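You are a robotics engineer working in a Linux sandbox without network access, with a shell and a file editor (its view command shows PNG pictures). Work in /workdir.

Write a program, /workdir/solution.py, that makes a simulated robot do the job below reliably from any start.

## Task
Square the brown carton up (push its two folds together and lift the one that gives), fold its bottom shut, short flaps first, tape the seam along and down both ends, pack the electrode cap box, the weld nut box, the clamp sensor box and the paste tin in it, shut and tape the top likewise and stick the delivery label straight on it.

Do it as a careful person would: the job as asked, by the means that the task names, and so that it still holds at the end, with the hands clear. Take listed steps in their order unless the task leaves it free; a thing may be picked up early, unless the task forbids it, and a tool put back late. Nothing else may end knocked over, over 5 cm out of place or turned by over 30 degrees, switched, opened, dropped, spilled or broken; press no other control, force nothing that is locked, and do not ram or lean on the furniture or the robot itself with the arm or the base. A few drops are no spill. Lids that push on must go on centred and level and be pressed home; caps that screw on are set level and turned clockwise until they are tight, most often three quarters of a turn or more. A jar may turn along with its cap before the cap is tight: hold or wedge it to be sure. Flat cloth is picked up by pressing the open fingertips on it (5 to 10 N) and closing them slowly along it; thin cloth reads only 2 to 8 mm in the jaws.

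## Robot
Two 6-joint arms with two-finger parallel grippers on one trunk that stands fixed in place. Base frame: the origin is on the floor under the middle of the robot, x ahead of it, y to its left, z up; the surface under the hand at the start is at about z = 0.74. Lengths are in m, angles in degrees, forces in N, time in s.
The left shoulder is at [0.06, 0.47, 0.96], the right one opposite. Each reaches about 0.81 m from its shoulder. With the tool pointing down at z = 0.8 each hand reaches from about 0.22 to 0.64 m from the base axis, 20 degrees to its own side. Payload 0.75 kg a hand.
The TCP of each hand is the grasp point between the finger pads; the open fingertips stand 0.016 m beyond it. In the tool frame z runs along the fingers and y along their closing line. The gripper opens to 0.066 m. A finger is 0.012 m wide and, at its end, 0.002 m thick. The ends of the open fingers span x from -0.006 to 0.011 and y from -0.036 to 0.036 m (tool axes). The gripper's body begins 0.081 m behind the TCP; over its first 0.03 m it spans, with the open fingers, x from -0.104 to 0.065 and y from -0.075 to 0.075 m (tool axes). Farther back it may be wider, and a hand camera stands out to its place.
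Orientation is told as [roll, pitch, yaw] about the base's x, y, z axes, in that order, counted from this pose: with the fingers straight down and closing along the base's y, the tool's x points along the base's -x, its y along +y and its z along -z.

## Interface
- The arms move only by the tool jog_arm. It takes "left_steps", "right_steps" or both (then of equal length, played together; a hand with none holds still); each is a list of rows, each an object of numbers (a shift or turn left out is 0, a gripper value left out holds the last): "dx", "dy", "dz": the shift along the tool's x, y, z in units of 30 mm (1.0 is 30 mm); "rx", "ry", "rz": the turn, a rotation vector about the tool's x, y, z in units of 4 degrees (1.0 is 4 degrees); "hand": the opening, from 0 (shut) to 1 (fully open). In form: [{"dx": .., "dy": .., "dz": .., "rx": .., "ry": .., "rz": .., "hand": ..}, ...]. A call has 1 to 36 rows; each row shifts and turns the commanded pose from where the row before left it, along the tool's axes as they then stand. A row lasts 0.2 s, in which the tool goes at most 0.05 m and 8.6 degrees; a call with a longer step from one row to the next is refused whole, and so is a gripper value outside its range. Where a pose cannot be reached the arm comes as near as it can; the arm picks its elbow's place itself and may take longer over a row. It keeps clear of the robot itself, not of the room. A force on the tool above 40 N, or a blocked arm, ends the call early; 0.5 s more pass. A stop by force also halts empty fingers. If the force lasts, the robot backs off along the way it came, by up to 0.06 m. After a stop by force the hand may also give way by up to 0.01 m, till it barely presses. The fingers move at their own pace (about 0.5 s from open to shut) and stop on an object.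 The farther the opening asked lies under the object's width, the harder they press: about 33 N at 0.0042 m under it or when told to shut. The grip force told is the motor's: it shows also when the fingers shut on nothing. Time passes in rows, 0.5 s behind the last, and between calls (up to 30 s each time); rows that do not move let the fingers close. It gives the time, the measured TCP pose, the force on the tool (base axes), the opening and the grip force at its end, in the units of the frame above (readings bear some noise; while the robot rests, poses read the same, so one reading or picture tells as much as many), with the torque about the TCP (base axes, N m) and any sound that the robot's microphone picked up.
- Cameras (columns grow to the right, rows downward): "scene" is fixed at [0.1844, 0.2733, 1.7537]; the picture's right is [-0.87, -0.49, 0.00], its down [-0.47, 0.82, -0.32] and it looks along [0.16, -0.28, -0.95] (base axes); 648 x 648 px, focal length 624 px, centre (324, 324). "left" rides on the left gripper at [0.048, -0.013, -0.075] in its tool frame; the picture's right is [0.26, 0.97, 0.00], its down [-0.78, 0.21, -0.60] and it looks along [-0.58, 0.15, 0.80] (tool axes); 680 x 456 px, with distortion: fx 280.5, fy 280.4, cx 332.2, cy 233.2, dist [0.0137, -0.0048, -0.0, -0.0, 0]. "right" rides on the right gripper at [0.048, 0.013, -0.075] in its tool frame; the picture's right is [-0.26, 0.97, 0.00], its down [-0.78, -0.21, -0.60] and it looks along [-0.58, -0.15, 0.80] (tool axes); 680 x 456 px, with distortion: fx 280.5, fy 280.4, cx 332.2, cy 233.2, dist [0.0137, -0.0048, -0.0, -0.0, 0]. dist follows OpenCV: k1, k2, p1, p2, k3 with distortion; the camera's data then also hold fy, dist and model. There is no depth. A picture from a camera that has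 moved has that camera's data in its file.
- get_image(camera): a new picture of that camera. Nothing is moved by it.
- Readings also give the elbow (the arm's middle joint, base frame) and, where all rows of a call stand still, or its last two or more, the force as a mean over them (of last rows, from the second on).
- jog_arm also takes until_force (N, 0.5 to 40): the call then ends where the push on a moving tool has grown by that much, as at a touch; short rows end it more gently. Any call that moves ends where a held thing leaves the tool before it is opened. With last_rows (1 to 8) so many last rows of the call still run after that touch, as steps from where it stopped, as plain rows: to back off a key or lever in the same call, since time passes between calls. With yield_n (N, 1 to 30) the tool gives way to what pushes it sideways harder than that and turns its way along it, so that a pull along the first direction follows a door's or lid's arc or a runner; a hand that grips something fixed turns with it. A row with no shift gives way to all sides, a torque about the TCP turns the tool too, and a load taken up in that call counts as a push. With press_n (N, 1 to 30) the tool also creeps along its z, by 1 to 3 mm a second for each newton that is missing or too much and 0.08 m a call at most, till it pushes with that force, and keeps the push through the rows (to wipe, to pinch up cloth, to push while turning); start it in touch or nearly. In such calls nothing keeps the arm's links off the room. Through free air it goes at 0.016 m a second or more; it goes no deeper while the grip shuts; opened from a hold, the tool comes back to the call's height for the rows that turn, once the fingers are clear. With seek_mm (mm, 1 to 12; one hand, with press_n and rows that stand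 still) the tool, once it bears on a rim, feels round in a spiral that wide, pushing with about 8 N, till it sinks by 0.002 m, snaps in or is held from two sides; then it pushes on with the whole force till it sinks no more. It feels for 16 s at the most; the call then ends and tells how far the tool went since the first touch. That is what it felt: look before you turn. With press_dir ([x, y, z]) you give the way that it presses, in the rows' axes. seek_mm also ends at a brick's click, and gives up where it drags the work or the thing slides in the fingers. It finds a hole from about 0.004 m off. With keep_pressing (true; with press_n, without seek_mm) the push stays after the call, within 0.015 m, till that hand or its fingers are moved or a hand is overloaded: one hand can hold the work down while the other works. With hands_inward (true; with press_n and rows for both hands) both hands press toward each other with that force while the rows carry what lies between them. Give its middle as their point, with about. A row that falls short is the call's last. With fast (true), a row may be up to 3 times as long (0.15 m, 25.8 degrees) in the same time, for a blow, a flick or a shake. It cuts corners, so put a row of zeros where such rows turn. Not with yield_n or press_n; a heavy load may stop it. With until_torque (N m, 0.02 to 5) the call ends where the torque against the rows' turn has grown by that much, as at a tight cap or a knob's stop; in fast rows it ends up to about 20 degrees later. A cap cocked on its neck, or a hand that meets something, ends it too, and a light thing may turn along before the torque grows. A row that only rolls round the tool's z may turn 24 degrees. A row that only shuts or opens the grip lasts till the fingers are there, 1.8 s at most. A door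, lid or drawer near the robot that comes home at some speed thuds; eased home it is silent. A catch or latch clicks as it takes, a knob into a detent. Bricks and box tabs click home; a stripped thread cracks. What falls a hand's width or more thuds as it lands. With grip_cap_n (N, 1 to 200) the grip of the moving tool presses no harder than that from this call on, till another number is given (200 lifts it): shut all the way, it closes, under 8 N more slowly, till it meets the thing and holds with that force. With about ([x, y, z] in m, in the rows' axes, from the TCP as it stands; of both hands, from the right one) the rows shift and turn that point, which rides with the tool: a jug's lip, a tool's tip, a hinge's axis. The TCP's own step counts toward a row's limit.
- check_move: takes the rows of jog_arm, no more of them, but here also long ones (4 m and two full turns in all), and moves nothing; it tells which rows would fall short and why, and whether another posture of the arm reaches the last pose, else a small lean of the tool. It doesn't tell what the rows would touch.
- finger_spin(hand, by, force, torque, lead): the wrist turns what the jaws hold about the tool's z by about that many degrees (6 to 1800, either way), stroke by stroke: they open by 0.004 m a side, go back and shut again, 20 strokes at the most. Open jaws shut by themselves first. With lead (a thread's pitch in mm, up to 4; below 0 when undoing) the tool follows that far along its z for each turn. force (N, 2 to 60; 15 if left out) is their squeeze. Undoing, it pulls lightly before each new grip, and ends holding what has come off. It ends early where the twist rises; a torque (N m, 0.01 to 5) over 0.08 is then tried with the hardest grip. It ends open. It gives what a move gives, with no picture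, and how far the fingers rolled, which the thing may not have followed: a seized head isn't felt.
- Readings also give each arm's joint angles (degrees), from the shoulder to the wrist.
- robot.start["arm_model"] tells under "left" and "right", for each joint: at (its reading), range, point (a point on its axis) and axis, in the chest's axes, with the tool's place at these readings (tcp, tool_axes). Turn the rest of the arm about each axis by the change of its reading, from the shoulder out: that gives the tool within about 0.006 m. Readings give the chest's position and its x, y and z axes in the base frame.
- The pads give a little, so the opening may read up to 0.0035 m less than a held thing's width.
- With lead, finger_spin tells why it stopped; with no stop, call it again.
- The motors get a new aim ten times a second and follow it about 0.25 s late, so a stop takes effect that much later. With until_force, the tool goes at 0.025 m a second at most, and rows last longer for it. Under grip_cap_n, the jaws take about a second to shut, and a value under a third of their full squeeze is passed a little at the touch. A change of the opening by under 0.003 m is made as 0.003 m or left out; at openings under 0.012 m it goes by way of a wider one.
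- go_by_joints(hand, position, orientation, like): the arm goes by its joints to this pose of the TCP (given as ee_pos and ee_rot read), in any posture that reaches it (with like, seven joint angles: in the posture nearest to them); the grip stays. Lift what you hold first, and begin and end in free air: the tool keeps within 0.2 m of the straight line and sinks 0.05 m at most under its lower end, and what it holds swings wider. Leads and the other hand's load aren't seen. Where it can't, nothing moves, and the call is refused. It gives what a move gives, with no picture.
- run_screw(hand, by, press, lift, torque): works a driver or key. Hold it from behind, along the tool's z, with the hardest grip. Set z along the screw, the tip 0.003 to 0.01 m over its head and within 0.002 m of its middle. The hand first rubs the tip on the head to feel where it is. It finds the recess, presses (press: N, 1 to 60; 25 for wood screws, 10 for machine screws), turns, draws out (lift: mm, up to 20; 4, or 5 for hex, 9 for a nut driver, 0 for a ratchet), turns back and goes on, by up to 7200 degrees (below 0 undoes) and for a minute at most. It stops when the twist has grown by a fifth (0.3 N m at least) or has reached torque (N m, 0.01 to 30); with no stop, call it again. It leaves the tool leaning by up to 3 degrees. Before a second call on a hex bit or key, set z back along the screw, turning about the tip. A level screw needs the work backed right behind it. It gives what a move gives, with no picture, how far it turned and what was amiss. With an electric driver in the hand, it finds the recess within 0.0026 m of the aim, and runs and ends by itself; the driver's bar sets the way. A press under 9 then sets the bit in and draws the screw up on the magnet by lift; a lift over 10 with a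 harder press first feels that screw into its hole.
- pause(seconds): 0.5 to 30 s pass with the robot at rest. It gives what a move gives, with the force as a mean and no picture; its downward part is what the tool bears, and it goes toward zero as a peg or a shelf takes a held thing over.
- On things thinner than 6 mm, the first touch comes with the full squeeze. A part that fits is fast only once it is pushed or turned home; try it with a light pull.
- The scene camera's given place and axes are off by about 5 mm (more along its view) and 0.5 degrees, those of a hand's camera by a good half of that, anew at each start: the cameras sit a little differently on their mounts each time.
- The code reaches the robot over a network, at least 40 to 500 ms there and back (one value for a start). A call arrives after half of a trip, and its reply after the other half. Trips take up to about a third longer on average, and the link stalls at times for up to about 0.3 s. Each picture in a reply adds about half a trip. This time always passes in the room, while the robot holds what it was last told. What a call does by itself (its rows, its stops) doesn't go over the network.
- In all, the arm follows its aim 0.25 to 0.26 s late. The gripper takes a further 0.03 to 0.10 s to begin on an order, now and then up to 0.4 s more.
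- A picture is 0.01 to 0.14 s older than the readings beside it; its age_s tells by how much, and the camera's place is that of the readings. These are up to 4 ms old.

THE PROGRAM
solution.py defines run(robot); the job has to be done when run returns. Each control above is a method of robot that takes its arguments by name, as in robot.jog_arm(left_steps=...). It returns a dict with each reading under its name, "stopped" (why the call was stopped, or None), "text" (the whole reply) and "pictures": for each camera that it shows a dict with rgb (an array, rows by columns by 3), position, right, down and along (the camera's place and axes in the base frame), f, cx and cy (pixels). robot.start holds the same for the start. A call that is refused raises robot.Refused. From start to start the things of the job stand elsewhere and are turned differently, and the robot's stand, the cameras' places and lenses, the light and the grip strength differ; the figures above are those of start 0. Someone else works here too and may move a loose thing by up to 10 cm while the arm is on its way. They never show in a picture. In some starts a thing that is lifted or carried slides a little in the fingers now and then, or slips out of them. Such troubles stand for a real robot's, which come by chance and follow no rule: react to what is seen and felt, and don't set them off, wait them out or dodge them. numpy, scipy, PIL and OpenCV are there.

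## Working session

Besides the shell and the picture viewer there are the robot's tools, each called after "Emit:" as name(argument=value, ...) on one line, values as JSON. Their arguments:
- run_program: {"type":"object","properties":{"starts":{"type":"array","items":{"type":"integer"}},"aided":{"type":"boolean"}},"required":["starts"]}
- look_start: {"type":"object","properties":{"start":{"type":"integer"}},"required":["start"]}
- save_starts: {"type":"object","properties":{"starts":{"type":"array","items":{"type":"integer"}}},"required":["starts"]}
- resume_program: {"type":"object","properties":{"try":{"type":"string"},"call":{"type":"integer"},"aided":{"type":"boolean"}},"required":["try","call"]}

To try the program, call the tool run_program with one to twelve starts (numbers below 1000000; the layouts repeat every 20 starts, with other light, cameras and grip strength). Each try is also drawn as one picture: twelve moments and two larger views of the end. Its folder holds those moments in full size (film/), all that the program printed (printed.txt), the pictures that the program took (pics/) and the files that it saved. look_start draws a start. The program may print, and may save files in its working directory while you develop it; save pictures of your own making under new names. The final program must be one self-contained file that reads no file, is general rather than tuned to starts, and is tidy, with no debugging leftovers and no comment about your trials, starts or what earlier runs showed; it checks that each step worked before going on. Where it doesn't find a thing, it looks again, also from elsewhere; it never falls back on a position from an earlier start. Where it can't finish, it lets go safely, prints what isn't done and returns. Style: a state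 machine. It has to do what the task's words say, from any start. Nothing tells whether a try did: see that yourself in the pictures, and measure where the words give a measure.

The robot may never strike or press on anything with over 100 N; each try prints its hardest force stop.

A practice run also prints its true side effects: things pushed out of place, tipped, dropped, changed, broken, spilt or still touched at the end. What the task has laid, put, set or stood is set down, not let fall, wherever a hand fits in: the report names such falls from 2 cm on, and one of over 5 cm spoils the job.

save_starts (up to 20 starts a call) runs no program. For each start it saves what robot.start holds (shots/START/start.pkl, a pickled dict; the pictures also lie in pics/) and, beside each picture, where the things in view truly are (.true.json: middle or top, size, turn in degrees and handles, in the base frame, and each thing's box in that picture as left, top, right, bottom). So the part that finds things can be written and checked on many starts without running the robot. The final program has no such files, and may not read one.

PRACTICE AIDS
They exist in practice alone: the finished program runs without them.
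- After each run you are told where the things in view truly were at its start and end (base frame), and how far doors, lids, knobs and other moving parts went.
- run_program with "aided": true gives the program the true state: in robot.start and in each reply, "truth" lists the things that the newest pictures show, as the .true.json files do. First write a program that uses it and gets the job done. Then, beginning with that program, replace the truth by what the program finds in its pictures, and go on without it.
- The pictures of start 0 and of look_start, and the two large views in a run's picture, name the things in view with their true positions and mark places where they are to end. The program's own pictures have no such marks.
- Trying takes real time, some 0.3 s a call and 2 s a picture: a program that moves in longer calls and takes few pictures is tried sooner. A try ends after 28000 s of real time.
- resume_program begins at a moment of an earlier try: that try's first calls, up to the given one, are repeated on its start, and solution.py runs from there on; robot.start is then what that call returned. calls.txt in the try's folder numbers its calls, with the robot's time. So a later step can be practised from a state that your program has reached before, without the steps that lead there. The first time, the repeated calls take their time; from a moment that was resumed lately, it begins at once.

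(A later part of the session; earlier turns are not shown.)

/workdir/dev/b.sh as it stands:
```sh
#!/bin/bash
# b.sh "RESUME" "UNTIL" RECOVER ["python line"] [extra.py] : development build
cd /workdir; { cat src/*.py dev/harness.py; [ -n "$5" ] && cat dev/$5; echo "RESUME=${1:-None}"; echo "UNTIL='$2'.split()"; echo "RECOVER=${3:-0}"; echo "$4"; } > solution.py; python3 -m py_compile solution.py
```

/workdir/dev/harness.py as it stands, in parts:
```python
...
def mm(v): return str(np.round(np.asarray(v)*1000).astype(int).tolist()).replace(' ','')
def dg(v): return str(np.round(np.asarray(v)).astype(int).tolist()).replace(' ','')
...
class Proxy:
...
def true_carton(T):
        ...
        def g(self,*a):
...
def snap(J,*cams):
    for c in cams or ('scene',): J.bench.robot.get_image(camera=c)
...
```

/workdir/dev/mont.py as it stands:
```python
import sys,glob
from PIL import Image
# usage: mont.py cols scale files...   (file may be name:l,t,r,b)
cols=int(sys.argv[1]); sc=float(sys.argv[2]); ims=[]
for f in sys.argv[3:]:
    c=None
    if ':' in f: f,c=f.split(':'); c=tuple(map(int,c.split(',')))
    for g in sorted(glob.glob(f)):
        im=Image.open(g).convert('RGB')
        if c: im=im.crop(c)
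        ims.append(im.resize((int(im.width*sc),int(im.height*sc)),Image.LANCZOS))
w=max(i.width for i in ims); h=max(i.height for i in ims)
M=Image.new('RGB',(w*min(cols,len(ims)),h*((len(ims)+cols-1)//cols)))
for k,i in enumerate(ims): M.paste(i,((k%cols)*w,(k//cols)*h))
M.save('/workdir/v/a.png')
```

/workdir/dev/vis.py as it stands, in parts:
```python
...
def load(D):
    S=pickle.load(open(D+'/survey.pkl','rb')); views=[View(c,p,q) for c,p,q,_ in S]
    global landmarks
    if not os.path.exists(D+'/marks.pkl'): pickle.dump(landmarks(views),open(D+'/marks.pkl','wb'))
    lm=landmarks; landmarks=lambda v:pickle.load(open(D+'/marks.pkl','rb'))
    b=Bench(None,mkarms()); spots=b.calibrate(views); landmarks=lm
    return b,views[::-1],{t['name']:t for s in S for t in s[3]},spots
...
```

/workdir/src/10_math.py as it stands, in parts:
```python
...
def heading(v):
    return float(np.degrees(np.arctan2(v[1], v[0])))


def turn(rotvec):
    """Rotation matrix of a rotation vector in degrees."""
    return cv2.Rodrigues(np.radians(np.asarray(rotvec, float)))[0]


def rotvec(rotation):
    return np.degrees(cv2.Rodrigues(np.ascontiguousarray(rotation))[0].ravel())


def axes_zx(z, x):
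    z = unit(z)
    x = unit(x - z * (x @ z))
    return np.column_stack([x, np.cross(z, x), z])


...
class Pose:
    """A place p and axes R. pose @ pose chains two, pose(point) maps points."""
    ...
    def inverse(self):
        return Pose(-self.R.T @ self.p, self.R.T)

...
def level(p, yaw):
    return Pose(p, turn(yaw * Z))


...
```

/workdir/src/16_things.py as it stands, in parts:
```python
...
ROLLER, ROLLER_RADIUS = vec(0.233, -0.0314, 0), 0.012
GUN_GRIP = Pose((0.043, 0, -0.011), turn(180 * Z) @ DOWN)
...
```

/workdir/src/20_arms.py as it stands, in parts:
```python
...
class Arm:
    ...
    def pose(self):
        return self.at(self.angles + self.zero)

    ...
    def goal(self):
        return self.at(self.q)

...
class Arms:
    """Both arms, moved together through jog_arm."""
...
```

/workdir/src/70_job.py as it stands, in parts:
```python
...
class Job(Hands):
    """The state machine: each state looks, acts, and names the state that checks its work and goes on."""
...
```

```bash
cd /workdir; cat dev/e19.py dev/e20.py; for r in 050 053 054 055 057; do echo == $r; ls runs/${r}_start7 | tr '\n' ' '; done; cat runs/057_start7/printed.txt | cut -c1-220 | head -70
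```

```text
def run(robot):
    d=DA(robot,7,41)
    d.pics(); B=frame(d); print(B.p); GR=tgrip(d); t=B.R[:,1]
    d.right.point=GR.inverse()(ROLLER)
    def go(L,f,**k): d.move(right=[gunat(B(0,y,z),t,psi)@GR for y,z,psi in L],about=d.right.point,pushes={'right':B.R@V(0,*f)},**k)
    go([(-0.15,0.005,0)],(0,0),step=0.01); d.st('pre'); GR=tgrip(d)
    go([(-0.136,0.005,0)],(0,0),step=0.005); go([(-0.136,0.005,0)],(7,0),rows=3); d.st('touch'); d.pics('a','sl'); names(d)
    go([(-0.136,0.053,0)],(7,0),step=0.008); d.st('up'); d.pics('b','sl'); names(d)
    for a in (30,60,90): go([(-0.124-0.012*cosd(a),0.053+0.012*sind(a),a/3)],(7*cosd(a),-8*sind(a)),rows=2)
    d.st('corner')
    go([(-0.06,0.065,30)],(0,-10),step=0.01); d.st('top'); d.pics('c','slr'); names(d); GR=tgrip(d)
def run(robot):
    d=DA(robot,7,42)
    d.pics(); B=frame(d); t=B.R[:,1]; S={}; d.right.carried=[p.moved(GRIP.inverse()) for p in GUN_PARTS]
    def cal():
        d.pics(); g=d.T['red tape gun']; h=np.array(g['handles'][0]); c=np.array(g['centre']); T=d.right.pose
        w=np.cross(c-h,T.R[:,1]); R=axes_zx(w,c-h)@turn(-10.5*Z); P=Pose(h,R).inverse()@T
        print('   grip',P.p,rotvec(P.R@DOWN.T).round(1),'roller',B.inverse()(Pose(h,R)(ROLLER)),'w %.4f'%d.right.width); S['G']=P; d.right.point=P.inverse()(ROLLER)
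    def go(L,f,**k): d.move(right=[gunat(B(0,y,z),t,psi)@S['G'] for y,z,psi in L],about=d.right.point,pushes={'right':B.R@V(0,*f)},**k)
    cal()
    go([(-0.085,0.065,0)],(0,-8)); d.st('psi0','r'); cal()
    go([(-0.04,0.065,-5)],(2,-8),step=0.008); d.st('-4','r'); cal()
    go([(0.02,0.065,-5)],(2,-8),step=0.008); d.st('2','r'); cal()
    d.move(left=d.left.goal+V(0,0.03,0.02),pushes={'left':0*Z},step=0.006); d.st('free','r')
    cam=V(0.26,0.06,1.0); zz=unit(B(0,0.12,0.04)-cam)
    W=tcarton(d).solids()+tthings()[:5]; d.travel('left',lookq(d,'left',V(0.21,0.09,0.96),B(0,0.13,0.04),W),W,0.066); d.pics('a','sl')
    for y in (0.06,0.1,0.124):
        go([(y,0.065,-5)],(2,-10),step=0.008); d.st(y,'r')
    cal(); d.pics('b','sl')
== 050
a_l.pkl a_l.png b_l.pkl b_l.png b_s.pkl b_s.png c_l.pkl c_l.png c_s.pkl c_s.png calls.txt film film.png pics printed.txt solution.py state.pkl wl.pkl == 053
a_l.pkl a_l.png b_l.pkl b_l.png c_l.pkl c_l.png calls.txt d_l.pkl d_l.png e_l.pkl e_l.png f_l.pkl f_l.png film film.png pics printed.txt solution.py state.pkl wl.pkl == 054
a_s.pkl a_s.png calls.txt film film.png pics printed.txt solution.py state.pkl wl.pkl == 055
a_s.pkl a_s.png calls.txt film film.png pics printed.txt solution.py state.pkl wl.pkl == 057
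a_r.pkl a_r.png a_s.pkl a_s.png calls.txt film film.png pics printed.txt solution.py state.pkl wl.pkl    grip [ 0.0428 -0.0026 -0.0114] [ 0.  -1.2  0. ] roller [-0.0415 -0.1561  0.0063] w 0.0195
[ 0.3245 -0.198   0.876 ] 1.643280654492784
psi -5 [  -5. -137.   -1.] q[  46.  -37.  160. -118.   53.  -43.] t174 R e[-2,5,-4] r[-2,1,1] F[-7,-8,-6] box[324,-198,876] -88.0 90
  NOTE heard: rip, rip
psi -5 [  -7. -135.   47.] q[  46.  -45.  153. -106.   47.  -61.] t177 R e[-2,9,-7] r[-2,1,2] F[-2,-1,-12] box[324,-198,876] -88.0 90
psi -5 [  -7. -135.   47.] q[  50.  -43.  150. -103.   50.  -64.] t179 R e[0,-1,-17] r[-3,2,0] F[-3,-9,-7] box[324,-198,876] -88.0 90
psi -5 [ -4. -87.  44.] q[  65.  -28.  141. -100.   65.  -59.] t182 R e[3,-9,-17] r[-9,2,-1] F[-1,-16,-7] box[324,-198,876] -88.0 90
  NOTE heard: rip, snap
psi -5 [ -2. -31.  96.] q[ 68. -27. 134. -96.  67. -67.] t184 R e[0,0,-4] r[0,0,0] F[0,-8,-8] box[324,-198,876] -88.0 90
```

```bash
cd /workdir; for r in 042 043 044 045 046 047 048 049 050 051 052 053 054 055 056; do echo "== $r"; cut -c1-170 runs/${r}_start7/printed.txt | head -24; done | head -190
```

```text
== 042
[ 0.3245 -0.198   0.876 ]
grip [ 0.0428 -0.0026 -0.0114] [ 0.  -1.2 -0. ] v off 0.017356165577002234
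pre t170 L e[4,5,2] r[0,0,0] F[0,5,26] R e[-1,-1,-3] r[0,1,0] F[2,-1,3] box[324,-198,876] -88.0 90 Kb:90 Fb:90 Lb:90 Lw:89 Rb:90
grip [ 0.043  -0.0025 -0.0118] [-0.  -1.4 -0. ] v off 0.01721856687443672
touch t173 L e[4,5,2] r[0,0,0] F[-1,7,25] R e[-3,5,-4] r[-2,1,1] F[-4,-7,-8] box[324,-198,876] -88.0 90 Kb:90 Fb:90 Lb:90 Lw:89 Rb:90
{}
up t176 L e[5,5,3] r[0,0,0] F[-1,5,26] R e[-3,8,-6] r[-2,1,2] F[-1,-2,-12] box[324,-198,876] -88.0 90 Kb:90 Fb:90 Lb:90 Lw:89 Rb:90
{}
  NOTE heard: rip
corner t181 L e[5,5,2] r[0,0,0] F[0,6,25] R e[0,-5,-13] r[-2,2,-1] F[-1,-12,-6] box[324,-198,876] -88.0 90 Kb:90 Fb:90 Lb:90 Lw:89 Rb:90
  NOTE heard: rip, rip
top t183 L e[5,5,2] r[0,0,0] F[0,5,25] R e[0,-3,-10] r[-4,1,0] F[-1,-10,2] box[324,-198,876] -88.0 90 Kb:90 Fb:90 Lb:90 Lw:89 Rb:90
{}
grip [ 0.0415  0.0011 -0.0115] [ 0.  -2.4 -0. ] v off 0.026081485813315423
== 043
   grip [ 0.0414 -0.0027 -0.0115] [-0.1 -2.4 -5.3] roller [ 0.0003 -0.0914  0.0675] w 0.0208
  NOTE heard: rip
psi0 t187 R e[0,0,-5] r[1,1,0] F[1,6,5] box[324,-198,876] -88.0 90 Kb:90 Fb:90 Lb:90 Lw:89 Rb:90
   grip [ 0.0423 -0.0031 -0.0116] [ 0.  -2.3  0. ] roller [-0.0028 -0.0649  0.0658] w 0.0194
  NOTE heard: rip
-4 t189 R e[-2,0,-1] r[2,0,1] F[0,-8,7] box[324,-198,876] -88.0 90 Kb:90 Fb:90 Lb:90 Lw:89 Rb:90
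   grip [ 0.0429 -0.0022 -0.012 ] [-0.  -2.6 -0.1] roller [-0.0008 -0.0334  0.0664] w 0.0194
  NOTE heard: rip, rip
2 t192 R e[-1,1,-1] r[2,0,0] F[0,-7,5] box[324,-198,876] -88.0 90 Kb:90 Fb:90 Lb:90 Lw:89 Rb:90
   grip [ 0.0426 -0.0035 -0.0117] [ 0.  -2.5  0.6] roller [-0.001   0.028   0.0661] w 0.0194
free t194 R e[-2,4,-2] r[3,0,0] F[-1,2,5] box[318,-197,876] -88.0 90 Kb:90 Fb:90 Ft:3 Lb:90 Lw:89 Rb:90
  NOTE heard: rip
0.06 t201 R e[-1,1,-2] r[3,0,1] F[1,-7,6] box[320,-197,876] -88.0 90 Kb:90 Fb:90 Ft:2 Lb:90 Lw:89 Rb:90
  NOTE heard: rip
0.1 t203 R e[-1,1,-2] r[3,0,1] F[1,-7,6] box[320,-196,876] -88.0 90 Kb:90 Fb:90 Ft:2 Lb:90 Lw:89 Rb:90
0.124 t204 R e[-3,3,-4] r[4,1,1] F[1,-8,4] box[319,-178,890] -88.0 90 Kb:90 Fb:90 Ft:2 Lb:90 Lw:89 Rb:90
   grip [ 0.0429 -0.0031 -0.0116] [ 0.  -2.2  0.4] roller [-0.0059  0.1389  0.0645] w 0.0194
== 044
   grip [ 0.0432 -0.0035 -0.0117] [ 0.  -2.2  0.1] roller [0.0008 0.0308 0.0658] w 0.0194
hold t200 L e[1,0,3] r[0,0,0] F[1,-1,18] box[318,-197,876] -88.0 90 Kb:90 Fb:90 Ft:2 Lb:90 Lw:89 Rb:90
  NOTE heard: rip, rip
edge t203 R e[-1,0,-2] r[0,0,0] F[-1,-10,4] box[320,-196,876] -88.0 90 Kb:90 Fb:90 Ft:2 Lb:90 Lw:89 Rb:90
  NOTE heard: rip
corner t205 R e[0,-2,-5] r[1,0,0] F[0,-11,-1] box[320,-196,876] -88.0 90 Kb:90 Fb:90 Lb:90 Lw:89 Rb:90
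corner t207 R e[-1,-3,2] r[2,0,0] F[-1,-15,0] box[321,-196,876] -88.0 90 Kb:90 Fb:90 Lb:90 Lw:89 Rb:90
down t209 L e[1,0,3] r[0,0,0] F[3,-2,17] R e[10,-8,-4] r[1,0,-2] F[0,2,-1] box[328,-216,876] -84.0 90 Kb:90 Fb:90 Lb:90 Lw:89 Rb:90
   grip [ 0.0404 -0.0026 -0.0126] [ 0.  -0.   0.4] roller [-0.0023  0.1283 -0.0234] w 0.0192
50 t212 R e[5,-5,-7] r[1,0,-1] F[2,22,-9] box[328,-216,876] -84.0 90 Kb:90 Fb:90 Lb:90 Lw:89 Rb:90
44 t214 R e[3,-3,-5] r[0,0,-1] F[1,21,-9] box[328,-216,876] -84.0 90 Kb:90 Fb:90 Lb:90 Lw:89 Rb:90
38 t215 R e[4,-4,-7] r[0,0,-1] F[2,20,-8] box[328,-216,876] -84.0 90 Kb:90 Fb:90 Lb:90 Lw:89 Rb:90
32 t216 R e[4,-4,-6] r[0,0,-1] F[1,19,-9] box[328,-216,876] -84.0 90 Kb:90 Fb:90 Lb:90 Lw:89 Rb:90
   grip [ 0.0414 -0.003  -0.0125] [ 0.  -0.3  0.9] roller [-0.005   0.1389 -0.0237] w 0.0192
== 045
   grip [ 0.0413 -0.0033 -0.0126] [ 0.  -0.3  0.5] roller [-0.0015  0.1573 -0.0235] w 0.0192
Traceback (most recent call last):
  File "solution.py", line 624, in run
    d.travel('left',lookq(d,'left',V(0.41,0.03,0.88),B(0,0.13,0.02),W),W,0.066,0.015); d.pics('a','l')
    ~~~~~~~~^^^^^^^^^^^^^^^^^^^^^^^^^^^^^^^^^^^^^^^^^^^^^^^^^^^^^^^^^^^^^^^^^^^^^^^^^
  File "solution.py", line 515, in travel
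    stops = find_route(arm, end, crowd, arm.width if width is None else width, margin)
  File "solution.py", line 392, in find_route
    raise Failed(f"there is no room where the {side} hand is to go")
<run_path>.Failed: there is no room where the left hand is to go
== 046
   grip [ 0.0413 -0.0033 -0.0126] [ 0.  -0.3  0.5] roller [-0.0037  0.1567 -0.023 ] w 0.0192
out t223 L e[1,2,3] r[0,0,0] F[10,-8,-1] R e[0,-2,-2] r[1,0,0] F[-2,-17,-3] box[328,-216,876] -84.0 90 Kb:90 Fb:90 Lb:90 Lw:89
up t227 L e[1,3,3] r[0,0,0] F[0,-1,-1] R e[0,0,-1] r[1,0,0] F[2,18,-4] box[328,-216,876] -84.0 90 Kb:90 Fb:90 Lb:90 Lw:89 Rb:90
== 047
   grip [ 0.0432 -0.0035 -0.0117] [ 0.  -2.2  0.1] roller [0.0008 0.0308 0.0658] w 0.0194
hold t201 L e[2,4,-4] r[1,1,0] F[-1,3,19] box[320,-197,876] -88.0 90 Kb:90 Fb:90 Ft:2 Lb:90 Lw:89 Rb:90
  NOTE heard: rip, rip
edge t204 R e[-2,0,-2] r[0,0,0] F[-1,-10,4] box[320,-196,876] -88.0 90 Kb:90 Fb:90 Lb:90 Lw:89 Rb:90
corner [ -2. 129.  62.] t206 R e[-1,-1,-2] r[0,0,0] F[-1,-10,1] box[320,-196,876] -88.0 90 Kb:90 Fb:90 Lb:90 Lw:89 Rb:90
  NOTE heard: rip
corner [ -1. 136.  53.] t207 R e[0,-2,-4] r[1,0,0] F[-1,-13,-1] box[320,-197,876] -88.0 90 Kb:90 Fb:90 Lb:90 Lw:89 Rb:90
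  NOTE the left forearm leant on something, up to 6 N
corner [ -1. 138.  50.] t209 R e[0,-4,5] r[3,0,-1] F[-4,-23,1] box[322,-196,876] -88.0 90 Kb:90 Fb:90 Lb:90 Lw:89 Rb:90
  NOTE the left forearm leant on something, up to 6 N
down [  2. 138.  49.] t210 R e[1,-5,17] r[3,-2,-1] F[0,6,11] box[322,-196,876] -88.0 90 Kb:90 Fb:90 Lb:90 Lw:89 Rb:90
  NOTE the left forearm leant on something, up to 10 N
down [  5. 138.  49.] t212 R e[1,-4,31] r[3,-3,-1] F[0,8,18] box[322,-196,876] -88.0 90 Kb:90 Fb:90 Lb:90 Lw:89 Rb:90
  NOTE the left forearm leant on something, up to 11 N
down [  9. 138.  48.] t213 R e[2,-4,46] r[3,-4,-1] F[0,6,25] box[322,-196,876] -88.0 90 Kb:90 Fb:90 Lb:90 Lw:89 Rb:90
  NOTE the left forearm leant on something, up to 15 N
down [ 13. 139.  47.] t215 R e[3,-4,60] r[3,-5,0] F[0,12,32] box[322,-196,876] -88.0 90 Kb:90 Fb:90 Lb:90 Lw:89 Rb:90
   grip [ 0.0409 -0.0041 -0.0115] [ 0.  -0.1  0.3] roller [0.0062 0.1375 0.045 ] w 0.0192
  NOTE the left forearm leant on something, up to 15 N
50 [  3. 138.  42.] t217 R e[-14,9,40] r[-3,-4,3] F[1,26,15] box[317,-202,876] -87.0 90 Kb:90 Fb:90 Ft:4 Lb:90 Lw:89 Rb:90
44 [  2. 138.  44.] t218 R e[-15,8,45] r[-2,-4,3] F[1,21,19] box[316,-202,876] -87.0 90 Kb:90 Fb:90 Ft:4 Lb:90 Lw:89 Rb:90
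38 [  2. 139.  45.] t219 R e[-15,8,47] r[-2,-4,3] F[0,22,22] box[316,-202,876] -87.0 90 Kb:90 Fb:90 Ft:4 Lb:90 Lw:89 Rb:90
32 [  4. 141.  47.] t220 R e[-14,6,49] r[-2,-5,3] F[0,21,25] box[316,-202,876] -87.0 90 Kb:90 Fb:90 Ft:4 Lb:90 Lw:89 Rb:90
26 [  4. 144.  46.] t222 R e[-14,6,50] r[-1,-5,3] F[-2,19,27] box[316,-202,876] -87.0 90 Kb:90 Fb:90 Ft:4 Lb:90 Lw:89 Rb:90
== 048
   grip [ 0.0432 -0.0035 -0.0117] [ 0.  -2.2  0.1] roller [0.0008 0.0308 0.0658] w 0.0194
hold t201 L e[2,3,-4] r[1,1,0] F[10,-8,20] box[318,-197,876] -88.0 90 Kb:90 Fb:90 Ft:2 Lb:90 Lw:89 Rb:90
  NOTE heard: rip, rip
edge t204 R e[-2,0,-2] r[0,0,0] F[-1,-10,4] box[320,-196,876] -88.0 90 Kb:90 Fb:90 Ft:2 Lb:90 Lw:89 Rb:90
  NOTE heard: rip
corner [ -2. 145.  42.] c0.003 t207 R e[-1,-2,-6] r[2,1,0] F[-1,-24,-4] box[320,-197,876] -88.0 90 Kb:90 Fb:90 Ft:2 Lb:90 Lw:89 Rb:90
gap [ -2. 146.  28.] c-0.006 t208 R e[-1,0,-4] r[1,1,0] F[0,1,1] box[320,-197,876] -88.0 90 Kb:90 Fb:90 Ft:2 Lb:90 Lw:89 Rb:90
in [ -2. 139.  27.] c-0.003 t210 R e[-1,-2,-3] r[2,0,0] F[2,30,-7] box[320,-197,876] -88.0 90 Kb:90 Fb:90 Ft:2 Lb:90 Lw:89 Rb:90
down [ -2. 139.  16.] c-0.005 t211 R e[-1,-2,-2] r[3,0,0] F[1,5,1] box[320,-197,876] -88.0 90 Kb:90 Fb:90 Ft:2 Lb:90 Lw:89 Rb:90
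down [ -2. 139.   1.] c-0.000 t213 R e[-1,-2,-2] r[2,0,0] F[-1,5,1] box[320,-197,876] -88.0 90 Kb:90 Fb:90 Ft:2 Lb:90 Lw:89 Rb:90
down [ -2. 139. -13.] c0.005 t214 R e[-1,-2,-3] r[2,0,0] F[0,5,1] box[320,-197,876] -88.0 90 Kb:90 Fb:90 Ft:2 Lb:90 Lw:89 Rb:90
   grip [ 0.0397 -0.0034 -0.0114] [ 0.  -1.4  0.6] roller [-0.0044  0.1372 -0.0164] w 0.0194
50 [ -1. 138. -14.] c0.007 t216 R e[1,-2,-5] r[2,0,0] F[2,22,-9] box[320,-197,876] -88.0 90 Kb:90 Fb:90 Lb:90 Lw:89 Rb:90
44 [ -1. 137. -14.] c0.010 t218 R e[1,-3,-6] r[2,0,0] F[1,23,-9] box[320,-197,876] -88.0 90 Kb:90 Fb:90 Lb:90 Lw:89 Rb:90
38 [ -1. 141.  -9.] c0.007 t219 R e[0,-1,-1] r[2,0,0] F[3,23,-6] box[320,-197,876] -88.0 90 Kb:90 Fb:90 Lb:90 Lw:89 Rb:90
32 [ -1. 148.  -7.] c0.010 t220 R e[-2,1,1] r[2,0,0] F[2,21,-4] box[320,-197,876] -88.0 90 Kb:90 Fb:90 Lb:90 Lw:89 Rb:90
26 [ -3. 152.  -4.] c0.008 t221 R e[-4,1,4] r[3,0,1] F[1,20,-3] box[320,-197,876] -88.0 90 Kb:90 Fb:90 Lb:90 Lw:89 Rb:90
   grip [ 0.042  -0.0041 -0.0116] [ 0.  -0.6  0.7] roller [-0.0078  0.1527 -0.0049] w 0.0195
== 049
   grip [ 0.042  -0.0041 -0.0116] [ 0.  -0.6  0.7] roller [-0.0098  0.1528 -0.0049] w 0.0195
  NOTE stopped in row 1 (left hand): the force on the tool passed its limit at 40 N (the readings are from after the stop); the commanded pose is now the measured one
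Traceback (most recent call last):
  File "solution.py", line 624, in run
    d.travel('left',lookq(d,'left',V(0.47,0.11,0.93),B(0,0.13,0.02),W),W,0.066,0.015); d.pics('a','l')
    ~~~~~~~~^^^^^^^^^^^^^^^^^^^^^^^^^^^^^^^^^^^^^^^^^^^^^^^^^^^^^^^^^^^^^^^^^^^^^^^^^
  File "solution.py", line 519, in travel
    raise Failed(f"the {side} arm met something on its way")
<run_path>.Failed: the left arm met something on its way
== 050
   grip [ 0.042  -0.0041 -0.0116] [ 0.  -0.6  0.7] roller [-0.0122  0.1531 -0.0049] w 0.0195
  NOTE stopped in row 5 (left hand): the force on the tool passed its limit at 40 N (the readings are from after the stop); the commanded pose is now the measured one
  NOTE heard: snap
out t231 L e[2,-2,14] r[-2,-2,-1] F[-1,0,-5] R e[1,-2,10] r[1,-1,0] F[-3,-18,-4] box[296,-242,876] -101.0 90 Kb:90 Fb:90 Lb:90 Lw:89
up t235 L e[2,-2,16] r[-2,-2,-1] F[0,-2,-3] R e[0,0,9] r[0,-1,0] F[1,15,-4] box[296,-242,876] -101.0 90 Kb:90 Fb:90 Lb:90 Lw:89
== 051
   grip [ 0.0408 -0.0032 -0.0117] [ 0.  -1.9  0.2] roller [-0.0054  0.1432  0.0395] w 0.0194
  NOTE heard: rip
in [ -0. 137.  34.] t209 R e[3,-5,-2] r[3,0,-1] F[-2,-8,-2] box[320,-197,876] -88.0 90 Kb:90 Fb:90 Ft:2 Lb:90 Lw:89 Rb:90
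down [  1. 137.  22.] t210 R e[3,-4,-1] r[3,0,-1] F[1,7,2] box[320,-197,876] -88.0 90 Kb:90 Fb:90 Lb:90 Lw:89 Rb:90
  NOTE the left forearm leant on something, up to 4 N
down [  1. 136.   7.] t212 R e[5,-7,1] r[3,0,-2] F[-1,5,3] box[321,-197,876] -88.0 90 Kb:90 Fb:90 Lb:90 Lw:89 Rb:90
  NOTE the left forearm leant on something, up to 4 N
down [  1. 135.  -8.] t213 R e[5,-6,-1] r[2,0,-2] F[0,5,1] box[322,-198,876] -88.0 90 Kb:90 Fb:90 Lb:90 Lw:89 Rb:90
   grip [ 0.0398 -0.0029 -0.0113] [ 0.  -2.4  1.9] roller [ 0.003   0.1371 -0.0134] w 0.0197
54 [  2. 134. -12.] t215 R e[8,-8,-7] r[2,0,-2] F[2,28,-10] box[322,-198,876] -88.0 90 Kb:90 Fb:90 Lb:90 Lw:89 Rb:90
46 [  3. 133. -11.] t216 R e[7,-8,-8] r[2,0,-2] F[1,24,-9] box[322,-198,876] -88.0 90 Kb:90 Fb:90 Lb:90 Lw:89 Rb:90
38 [  3. 135.  -4.] t217 R e[5,-6,-2] r[1,0,-1] F[2,23,-5] box[322,-198,876] -88.0 90 Kb:90 Fb:90 Lb:90 Lw:89 Rb:90
30 [  3. 141.  -1.] t218 R e[3,-5,0] r[2,0,-1] F[1,22,-3] box[322,-198,876] -88.0 90 Kb:90 Fb:90 Lb:90 Lw:89 Rb:90
22 [  5. 147.   2.] t220 R e[3,-5,4] r[2,-1,-1] F[0,20,0] box[322,-198,876] -88.0 90 Kb:90 Fb:90 Lb:90 Lw:89 Rb:90
22 [  7. 156.  -7.] t221 R e[-1,2,16] r[3,-2,1] F[2,18,14] box[320,-198,876] -88.0 90 Kb:90 Fb:90 Lb:90 Lw:89 Rb:90
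   grip [ 0.0422 -0.0028 -0.0113] [-0.   0.6  1.9] roller [-0.001   0.1624 -0.0064] w 0.0198
== 052
   grip [ 0.0432 -0.0035 -0.0117] [ 0.  -2.2  0.1] roller [0.0008 0.0308 0.0658] w 0.0194
psi -15 [-3. 36. 65.] t200 R e[-1,0,-2] r[2,1,0] F[3,7,4] box[318,-197,876] -88.0 90 Kb:90 Fb:90 Ft:2 Lb:90 Lw:89 Rb:90
  NOTE heard: rip
  moved [-2. 56. 65.] t201 R e[-1,0,-4] r[2,0,0] F[0,-8,2] box[318,-197,876] -88.0 90 Kb:90 Fb:90 Ft:2 Lb:90 Lw:89 Rb:90
psi -25 [-4. 54. 64.] t203 R e[-1,1,-5] r[2,1,0] F[2,8,1] box[319,-196,876] -88.0 90 Kb:90 Fb:90 Ft:2 Lb:90 Lw:89 Rb:90
  NOTE heard: rip
  moved [ 1. 68. 64.] t205 R e[1,-3,-4] r[2,0,0] F[1,-10,2] box[321,-196,876] -88.0 90 Kb:90 Fb:90 Lb:90 Lw:89 Rb:90
psi -33 [-1. 67. 63.] t206 R e[0,-2,-4] r[1,1,0] F[1,7,1] box[320,-196,876] -88.0 90 Kb:90 Fb:90 Lb:90 Lw:89 Rb:90
  NOTE heard: rip
  moved [-2. 87. 64.] t208 R e[-1,-2,-6] r[2,1,0] F[0,-8,1] box[320,-196,877] -88.0 90 Kb:90 Fb:90 Lb:90 Lw:89 Rb:90
psi -41 [-4. 86. 65.] t209 R e[-2,2,0] r[0,0,1] F[2,9,5] box[320,-197,876] -88.0 90 Kb:90 Fb:90 Lb:90 Lw:89 Rb:90
  moved [ -1. 100.  63.] t210 R e[0,-2,-1] r[0,0,0] F[0,-9,7] box[320,-197,876] -88.0 90 Kb:90 Fb:90 Lb:90 Lw:89 Rb:90
   grip [ 0.0441 -0.0018 -0.0114] [ 0.  -1.5  1.1] roller [-0.0034  0.1024  0.068 ] w 0.0194
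== 053
   grip [ 0.0392 -0.0024 -0.0113] [ 0.  -2.4  1.3] roller [ 0.0007  0.1357 -0.0121] w 0.0197
  NOTE heard: snap
[ -3. 164. -25.] t225 R e[-2,1,-3] r[1,0,0] F[1,26,-9] box[382,-186,876] -74.0 90 Kb:90 Fb:90 Lb:90 Lw:89
[ -2. 163. -55.] t228 R e[-2,0,-3] r[1,0,0] F[0,7,-2] box[382,-186,876] -74.0 90 Kb:90 Fb:90 Lb:90 Lw:89
[ -2. 173. -51.] t230 R e[-3,1,0] r[1,0,0] F[1,19,-8] box[384,-198,876] -74.0 90 Kb:90 Fb:90 Lb:90 Lw:89
[ -2. 188. -51.] t232 R e[-2,1,-1] r[0,0,0] F[2,17,-9] box[391,-224,876] -72.0 90 Kb:90 Fb:90 Lb:90 Lw:89
[ -1. 249. -31.] t234 R e[0,-1,-1] r[0,0,0] F[-1,-17,-3] box[391,-225,876] -72.0 90 Kb:90 Fb:90 Lb:90 Lw:89
== 054
   grip [ 0.0392 -0.0024 -0.0113] [ 0.  -2.4  1.3] roller [ 0.0007  0.1357 -0.0121] w 0.0197
[ -0. 145.  -3.] t215 L e[4,3,-4] r[1,1,1] F[-2,3,19] R e[1,-2,0] r[1,0,0] F[3,27,-8] box[321,-197,876] -88.0 90
rel t216 L e[5,3,-3] r[0,1,1] F[-2,4,2] R e[1,-2,-1] r[1,0,0] F[3,28,-8] box[322,-198,877] -88.0 90
lift t218 L e[1,1,-3] r[0,0,0] F[2,-3,-8] R e[1,-2,0] r[1,0,0] F[3,26,-9] box[317,-199,888] -88.0 91
lift t219 L e[1,1,-5] r[1,0,0] F[8,-9,-8] R e[1,-2,0] r[1,0,0] F[3,23,-8] box[317,-199,897] -88.0 91
lift t220 L e[1,1,-4] r[1,0,0] F[4,-3,-7] R e[1,-3,0] r[1,0,0] F[2,22,-9] box[316,-198,907] -89.0 91
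[[  44.   58.   35.   66.   77.   -3.]
 [  33.   46.   61.   59.   86. -126.]]
0 [ 0.385 -0.082  0.951] t222 L e[-5,-3,-2] r[0,1,0] F[21,-21,-4] box[330,-181,899] -87.0 85
  NOTE heard: snap
3 [ 0.392 -0.058  0.946] t224 L e[-6,-5,2] r[0,0,0] F[20,-20,-4] box[364,-169,902] -75.0 85
6 [ 0.401 -0.025  0.937] t225 L e[0,1,0] r[0,0,0] F[12,-11,-4] box[387,-179,876] -75.0 90
9 [0.404 0.003 0.93 ] t226 L e[0,0,-1] r[0,0,0] F[18,-14,-3] box[387,-179,876] -75.0 90
12 [0.403 0.031 0.926] t228 L e[0,0,1] r[0,0,0] F[17,-11,-5] box[387,-179,876] -75.0 90
== 055
   grip [ 0.0392 -0.0024 -0.0113] [ 0.  -2.4  1.3] roller [ 0.0007  0.1357 -0.0121] w 0.0197
0.0
[  1. 141. -10.] t215 R e[2,-3,-3] r[1,0,0] F[2,20,-9] box[321,-197,876] -88.0 90
[ -1. 143. -29.] t217 R e[1,-2,-1] r[1,0,0] F[-1,0,0] box[321,-197,876] -88.0 90
```

```bash
cd /workdir; cat dev/e29.py dev/e28.py | cut -c1-260; grep -n "def gunat" -A4 dev/*.py | head -8
```

```text
import pickle
PARK=vec(-55,-42,122,0,80,0)
SURVEY=np.array([[56,26,78,-25,60,126],[44,22,81,-11,56,-91],[73,31,92,-69,67,-109],[66,-30,118,-33,70,-22],[-36,7,134,63,90,-38],[-23,12,101,63,96,27],[-27,-15,150,82,60,138]],float)
UNSEEN=[span((0.1,0.8),(-0.8,0.8),(TABLE,0.83)),span((0.5,0.85),(-0.7,0.7),(TABLE,0.88)),span((0.58,0.85),(-0.7,0.7),(TABLE,1.03)),BACK_WALL]
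def run(robot):
    A=Arms(robot); out=[]
    def pic(c):
        r=robot.get_image(camera=c); out.append((c,r['pictures'][c],A[c].angles if c in SIDES else None,r.get('truth')))
    for s in SIDES: A.anchor(s)
    A.travel('left',PARK,UNSEEN)
    for s in ('right','left'):
        for q in SURVEY: A.travel(s,q,UNSEEN,margin=0.04); pic(s)
        A.travel(s,PARK,UNSEEN)
    pic('scene'); pickle.dump(out,open('survey.pkl','wb'))
import pickle
PARK=vec(-55,-42,122,0,80,0)
SURVEY=np.array([[48,28,75,-16,59,120],[69,39,71,-48,97,-5],[61,43,60,-50,86,-105],[75,-49,143,-47,72,-29],[-46,11,132,51,96,-61],[-31,22,105,76,96,60],[-47,-8,150,78,66,123]],float)
UNSEEN=[span((0.1,0.8),(-0.8,0.8),(TABLE,0.83)),span((0.5,0.85),(-0.7,0.7),(TABLE,0.88)),span((0.58,0.85),(-0.7,0.7),(TABLE,1.03)),span((0.76,0.9),(-1,1),(TABLE,1.6))]
def run(robot):
    A=Arms(robot); out=[]
    def pic(c):
        r=robot.get_image(camera=c); out.append((c,r['pictures'][c],A[c].angles if c in SIDES else None,r.get('truth')))
    for s in SIDES: A.anchor(s)
    A.travel('left',PARK,UNSEEN)
    for s in ('right','left'):
        for q in SURVEY: A.travel(s,q,UNSEEN,margin=0.04); pic(s)
        A.travel(s,PARK,UNSEEN)
    pic('scene'); pickle.dump(out,open('survey.pkl','wb'))
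dev/hooks.py:72:def gunat(p,t,psi):
dev/hooks.py-73-    "gun pose with roller at p"
dev/hooks.py-74-    t=unit(t); u=-(cosd(psi)*Z+sind(psi)*t); w=-np.cross(t,Z); R=np.column_stack([u,np.cross(w,u),w]); return Pose(p-R@ROLLER,R)
dev/hooks.py-75-def tgrip(d):
dev/hooks.py-76-    "tool pose in the gun frame, from truth"
```

```bash
cd /workdir; cat > dev/x5.py <<'EOF'
def gun_truth(J):
    P=J.robot; g=P.truth.get('red tape gun'); 
    if not g: return ''
    h=np.array(g['handles'][0]); c=np.array(g['centre']); T=J.arms.right.pose
    w=np.cross(c-h,T.R[:,1]); G=Pose(h,axes_zx(w,c-h)@turn(-10.5*Z)); d=GUN_GRIP.inverse()@G.inverse()@T
    s='grip%s%s w%.1f'%(mm(d.p),dg(rotvec(d.R)),J.arms.right.width*1000)
    t=P.truth
    if 'brown carton' in t and 'brown carton back wall' in t and 'brown carton left wall' in t:
        w=[np.array(t[n]['centre']) for n in ('brown carton','brown carton back wall','brown carton left wall')]; c=(w[0]+w[1])/2
        B=level(c,heading(w[2]-c)-90); C=J.bench.carton.pose.inverse(); a=J.arms.right
        s+=' roller%s est%s goal%s'%(mm(B.inverse()(G(ROLLER))),mm(C(a.pose(a.load.point))),mm(C(a.goal(a.load.point))))
    return s
_jog=Arms.jog
def jog(self,**k):
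    _jog(self,**k); J=JJ[0]; snap(J); print('   #%d'%J.robot.n,gun_truth(J),'F',dg(self.right.force),true_carton(J.robot.truth) if VERB else '')
Arms.jog=jog; JJ=[]; VERB=1
_run=Job.run
def jrun(self,s): JJ.append(self); _run(self,s)
Job.run=jrun
_play=Arms.play
def play(self,paths):
    n=len(next(iter(paths.values())))
    for i in range(0,n,CHUNK): _play(self,{s:p[i:i+CHUNK] for s,p in paths.items()})
Arms.play=play; CHUNK=6
EOF
dev/b.sh "('079_start7',133)" "return_gun" 0 "VERB=0
def tape(self): self.enter(self.taping(self.bench.carton, GUN_GRIP, self.bench.things('carton')))
Job.tape=tape" x5.py
```

```text
(no output)
```

Emit:
resume_program(try="079_start7", call=133, aided=true)

```text
start 7: the program ran to its end; ended at 371 s after 36 calls; force stops 0; side effects: spares back bottom is still touched; spares front bottom is still touched; spares gun is still touched; picture: runs/081_start7/film.png
truly, at the start (base frame, m): brown carton middle [0.335, -0.165, 0.742], turned -90.0 degrees; electrode cap box middle [0.25, 0.025, 0.754], turned -2.0 degrees; brown carton inside top [0.29, -0.165, 0.828], turned -90.0 degrees; weld nut box middle [0.396, 0.162, 0.759], turned -178.0 degrees; clamp sensor box middle [0.402, 0.024, 0.757], turned 55.0 degrees; paste tin middle [0.276, 0.214, 0.758], turned 58.0 degrees; delivery label middle [0.5, 0.075, 0.815], turned -90.0 degrees; brown carton back top flap middle [0.429, -0.335, 0.752], turned to 0.0 degrees (shut 90.0, open 0.0); brown carton back wall middle [0.335, -0.335, 0.752], turned to 178.0 degrees (shut 90.0, open 0.0); leaflet middle [0.669, -0.27, 0.873], turned -90.0 degrees; brown carton front top flap middle [0.429, -0.165, 0.742], turned to 0.0 degrees (shut 90.0, open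 0.0); brown carton left top flap middle [0.425, -0.13, 0.749], turned to 0.0 degrees (shut 90.0, open 0.0); brown carton left wall middle [0.335, -0.13, 0.749], turned to 2.0 degrees (shut 90.0, open 0.0); brown carton back bottom flap middle [0.241, -0.335, 0.752], turned to 0.0 degrees (shut 90.0, open 0.0); red tape gun middle [0.374, -0.566, 0.769], turned 10.0 degrees; brown carton front bottom flap middle [0.241, -0.165, 0.742], turned to 0.0 degrees (shut 90.0, open 0.0)
truly, at the end (base frame, m): brown carton middle [0.284, -0.194, 0.876], turned -76.0 degrees; electrode cap box middle [0.407, 0.243, 0.754], turned 0.0 degrees; brown carton inside top [0.368, -0.172, 0.921], turned -76.0 degrees; clamp sensor box middle [0.285, 0.321, 0.757], turned 0.0 degrees; paste tin middle [0.276, 0.214, 0.758], turned 58.0 degrees; delivery label middle [0.5, 0.075, 0.815], turned -90.0 degrees; brown carton left bottom flap middle [0.348, -0.099, 0.923], turned to 90.0 degrees (shut 90.0, open 0.0); brown carton left wall middle [0.338, -0.057, 0.876], turned to 87.8 degrees (shut 90.0, open 0.0); red tape gun middle [0.444, -0.438, 0.989], turned 79.0 degrees; brown carton front bottom flap middle [0.326, -0.183, 0.927], turned to 90.3 degrees (shut 90.0, open 0.0); brown carton back bottom flap middle [0.412, -0.167, 0.927], turned to 90.3 degrees (shut 90.0, open 0.0); brown carton back wall middle [0.453, -0.156, 0.876], turned to 92.2 degrees (shut 90.0, open 0.0); brown carton left top flap middle [0.338, -0.057, 0.786], turned to -0.1 degrees (shut 90.0, open 0.0); brown carton right bottom flap middle [0.39, -0.251, 0.923], turned to 90.0 degrees (shut 90.0, open 0.0); brown carton front top flap middle [0.283, -0.194, 0.783], turned to -1.2 degrees (shut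 90.0, open 0.0); brown carton right wall middle [0.399, -0.293, 0.876], turned to 87.8 degrees (shut 90.0, open 0.0)
truly, parts that move: brown carton back top flap turns from 90 (shut) to 0 (open) degrees: 0 at the start, 0 to 1.8 on the way, 1.8 at the end; brown carton back wall turns from 90 (shut) to 0 (open) degrees: 178 at the start, 90.7 to 178 on the way, 92.2 at the end; brown carton front top flap turns from 90 (shut) to 0 (open) degrees: 0 at the start, -1.2 to 0.9 on the way, -1.2 at the end; brown carton left top flap turns from 90 (shut) to 0 (open) degrees: 0 at the start, -0.1 to 0 on the way, -0.1 at the end; brown carton left wall turns from 90 (shut) to 0 (open) degrees: 2 at the start, 2 to 89.3 on the way, 87.8 at the end; brown carton back bottom flap turns from 90 (shut) to 0 (open) degrees: 0 at the start, 0 to 90.3 on the way, 90.3 at the end; brown carton front bottom flap turns from 90 (shut) to 0 (open) degrees: 0 at the start, 0 to 90.3 on the way, 90.3 at the end; brown carton right wall turns from 90 (shut) to 0 (open) degrees: 89.3 at the start, 87.7 to 89.3 on the way, 87.8 at the end
```

```bash
cd /workdir; cut -c1-60 runs/081*/log.txt
```

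```text
#133 t0 cpu0 pic0 == fetch_gun
   #135 grip[36,-251,94][-52,-26,-119] w65.8 roller[34,-354,
   #137 grip[36,-26,216][-139,-55,-64] w65.8 roller[28,-294,
   #139 grip[-36,4,222][-171,-6,-53] w65.8 roller[29,-306,-6
   #141 grip[-117,37,234][156,-39,56] w65.8 roller[31,-321,-
   #143 grip[-117,36,235][156,-39,56] w65.8 roller[31,-321,-
   #145 t341 gun ok (282,-599,10.3) [[0.285, -0.599, 0.769]]
   #145 enter r 1.0 0
   #147 grip[-30,-36,93][171,-51,6] w49.8 roller[28,-297,-85
   #149 grip[-4,-14,59][-177,32,0] w49.8 roller[28,-294,-107
   #151 t347 gun ok (283,-599,10.4) [[0.285, -0.599, 0.769]]
   #153 grip[-4,-15,-1][-177,31,0] w49.8 roller[28,-294,-107
   #155 grip[-5,-15,-21][-177,32,0] w49.8 roller[28,-294,-10
   #157 grip[-5,-15,-22][-177,32,0] w21.7 roller[28,-294,-10
   #159 grip[-6,-15,-23][174,-32,18] w21.7 roller[24,-288,-7
   #161 grip[-5,-15,-22][174,-32,18] w21.7 roller[23,-289,-5
#161 t360 cpu0 pic16 == tape
   #161 enter r 0.9 (-25,58)
   #163 grip[-4,-13,-22][174,-32,19] w21.7 roller[7,-262,-23
   #165 grip[-3,-13,-20][174,-31,19] w21.7 roller[-10,-275,-
   #167 grip[-1,-14,-19][174,-32,18] w21.7 roller[10,-319,-5
   #169 grip[-1,-17,-19][174,-32,19] w21.7 roller[28,-313,-2
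end #169 t370 cpu0
```

```bash
cd /workdir; ls runs/081*/pics/*right.png runs/080*/pics/*right.png runs/057*/*_r.png; tail -22 runs/081*/calls.txt | cut -c1-150; python3 dev/mont.py 2 1.0 runs/080_start7/pics/183_right.png runs/057_start7/a_r.png runs/079_start7/pics/*_right.png:0,0,1,1 2>/dev/null; python3 dev/mont.py 2 1.0 runs/080_start7/pics/183_right.png runs/057_start7/a_r.png $(ls runs/081*/pics/*right.png | tail -1) runs/080_start7/pics/182_left.png
```

```text
runs/057_start7/a_r.png
runs/080_start7/pics/183_right.png
runs/081_start7/pics/167_right.png
runs/081_start7/pics/179_right.png
runs/081_start7/pics/185_right.png
148 347.1 s jog_arm
149 347.4 s get_image
150 347.9 s get_image
151 348.3 s get_image
152 350.5 s jog_arm
153 351.0 s get_image
154 352.8 s jog_arm
155 353.1 s get_image
156 355.0 s jog_arm
157 355.4 s get_image
158 357.6 s jog_arm
159 357.9 s get_image
160 360.1 s jog_arm
161 360.5 s get_image
162 362.7 s jog_arm
163 362.9 s get_image
164 365.1 s jog_arm
165 365.4 s get_image
166 367.6 s jog_arm
167 367.8 s get_image
168 370.1 s jog_arm
169 370.4 s get_image
```

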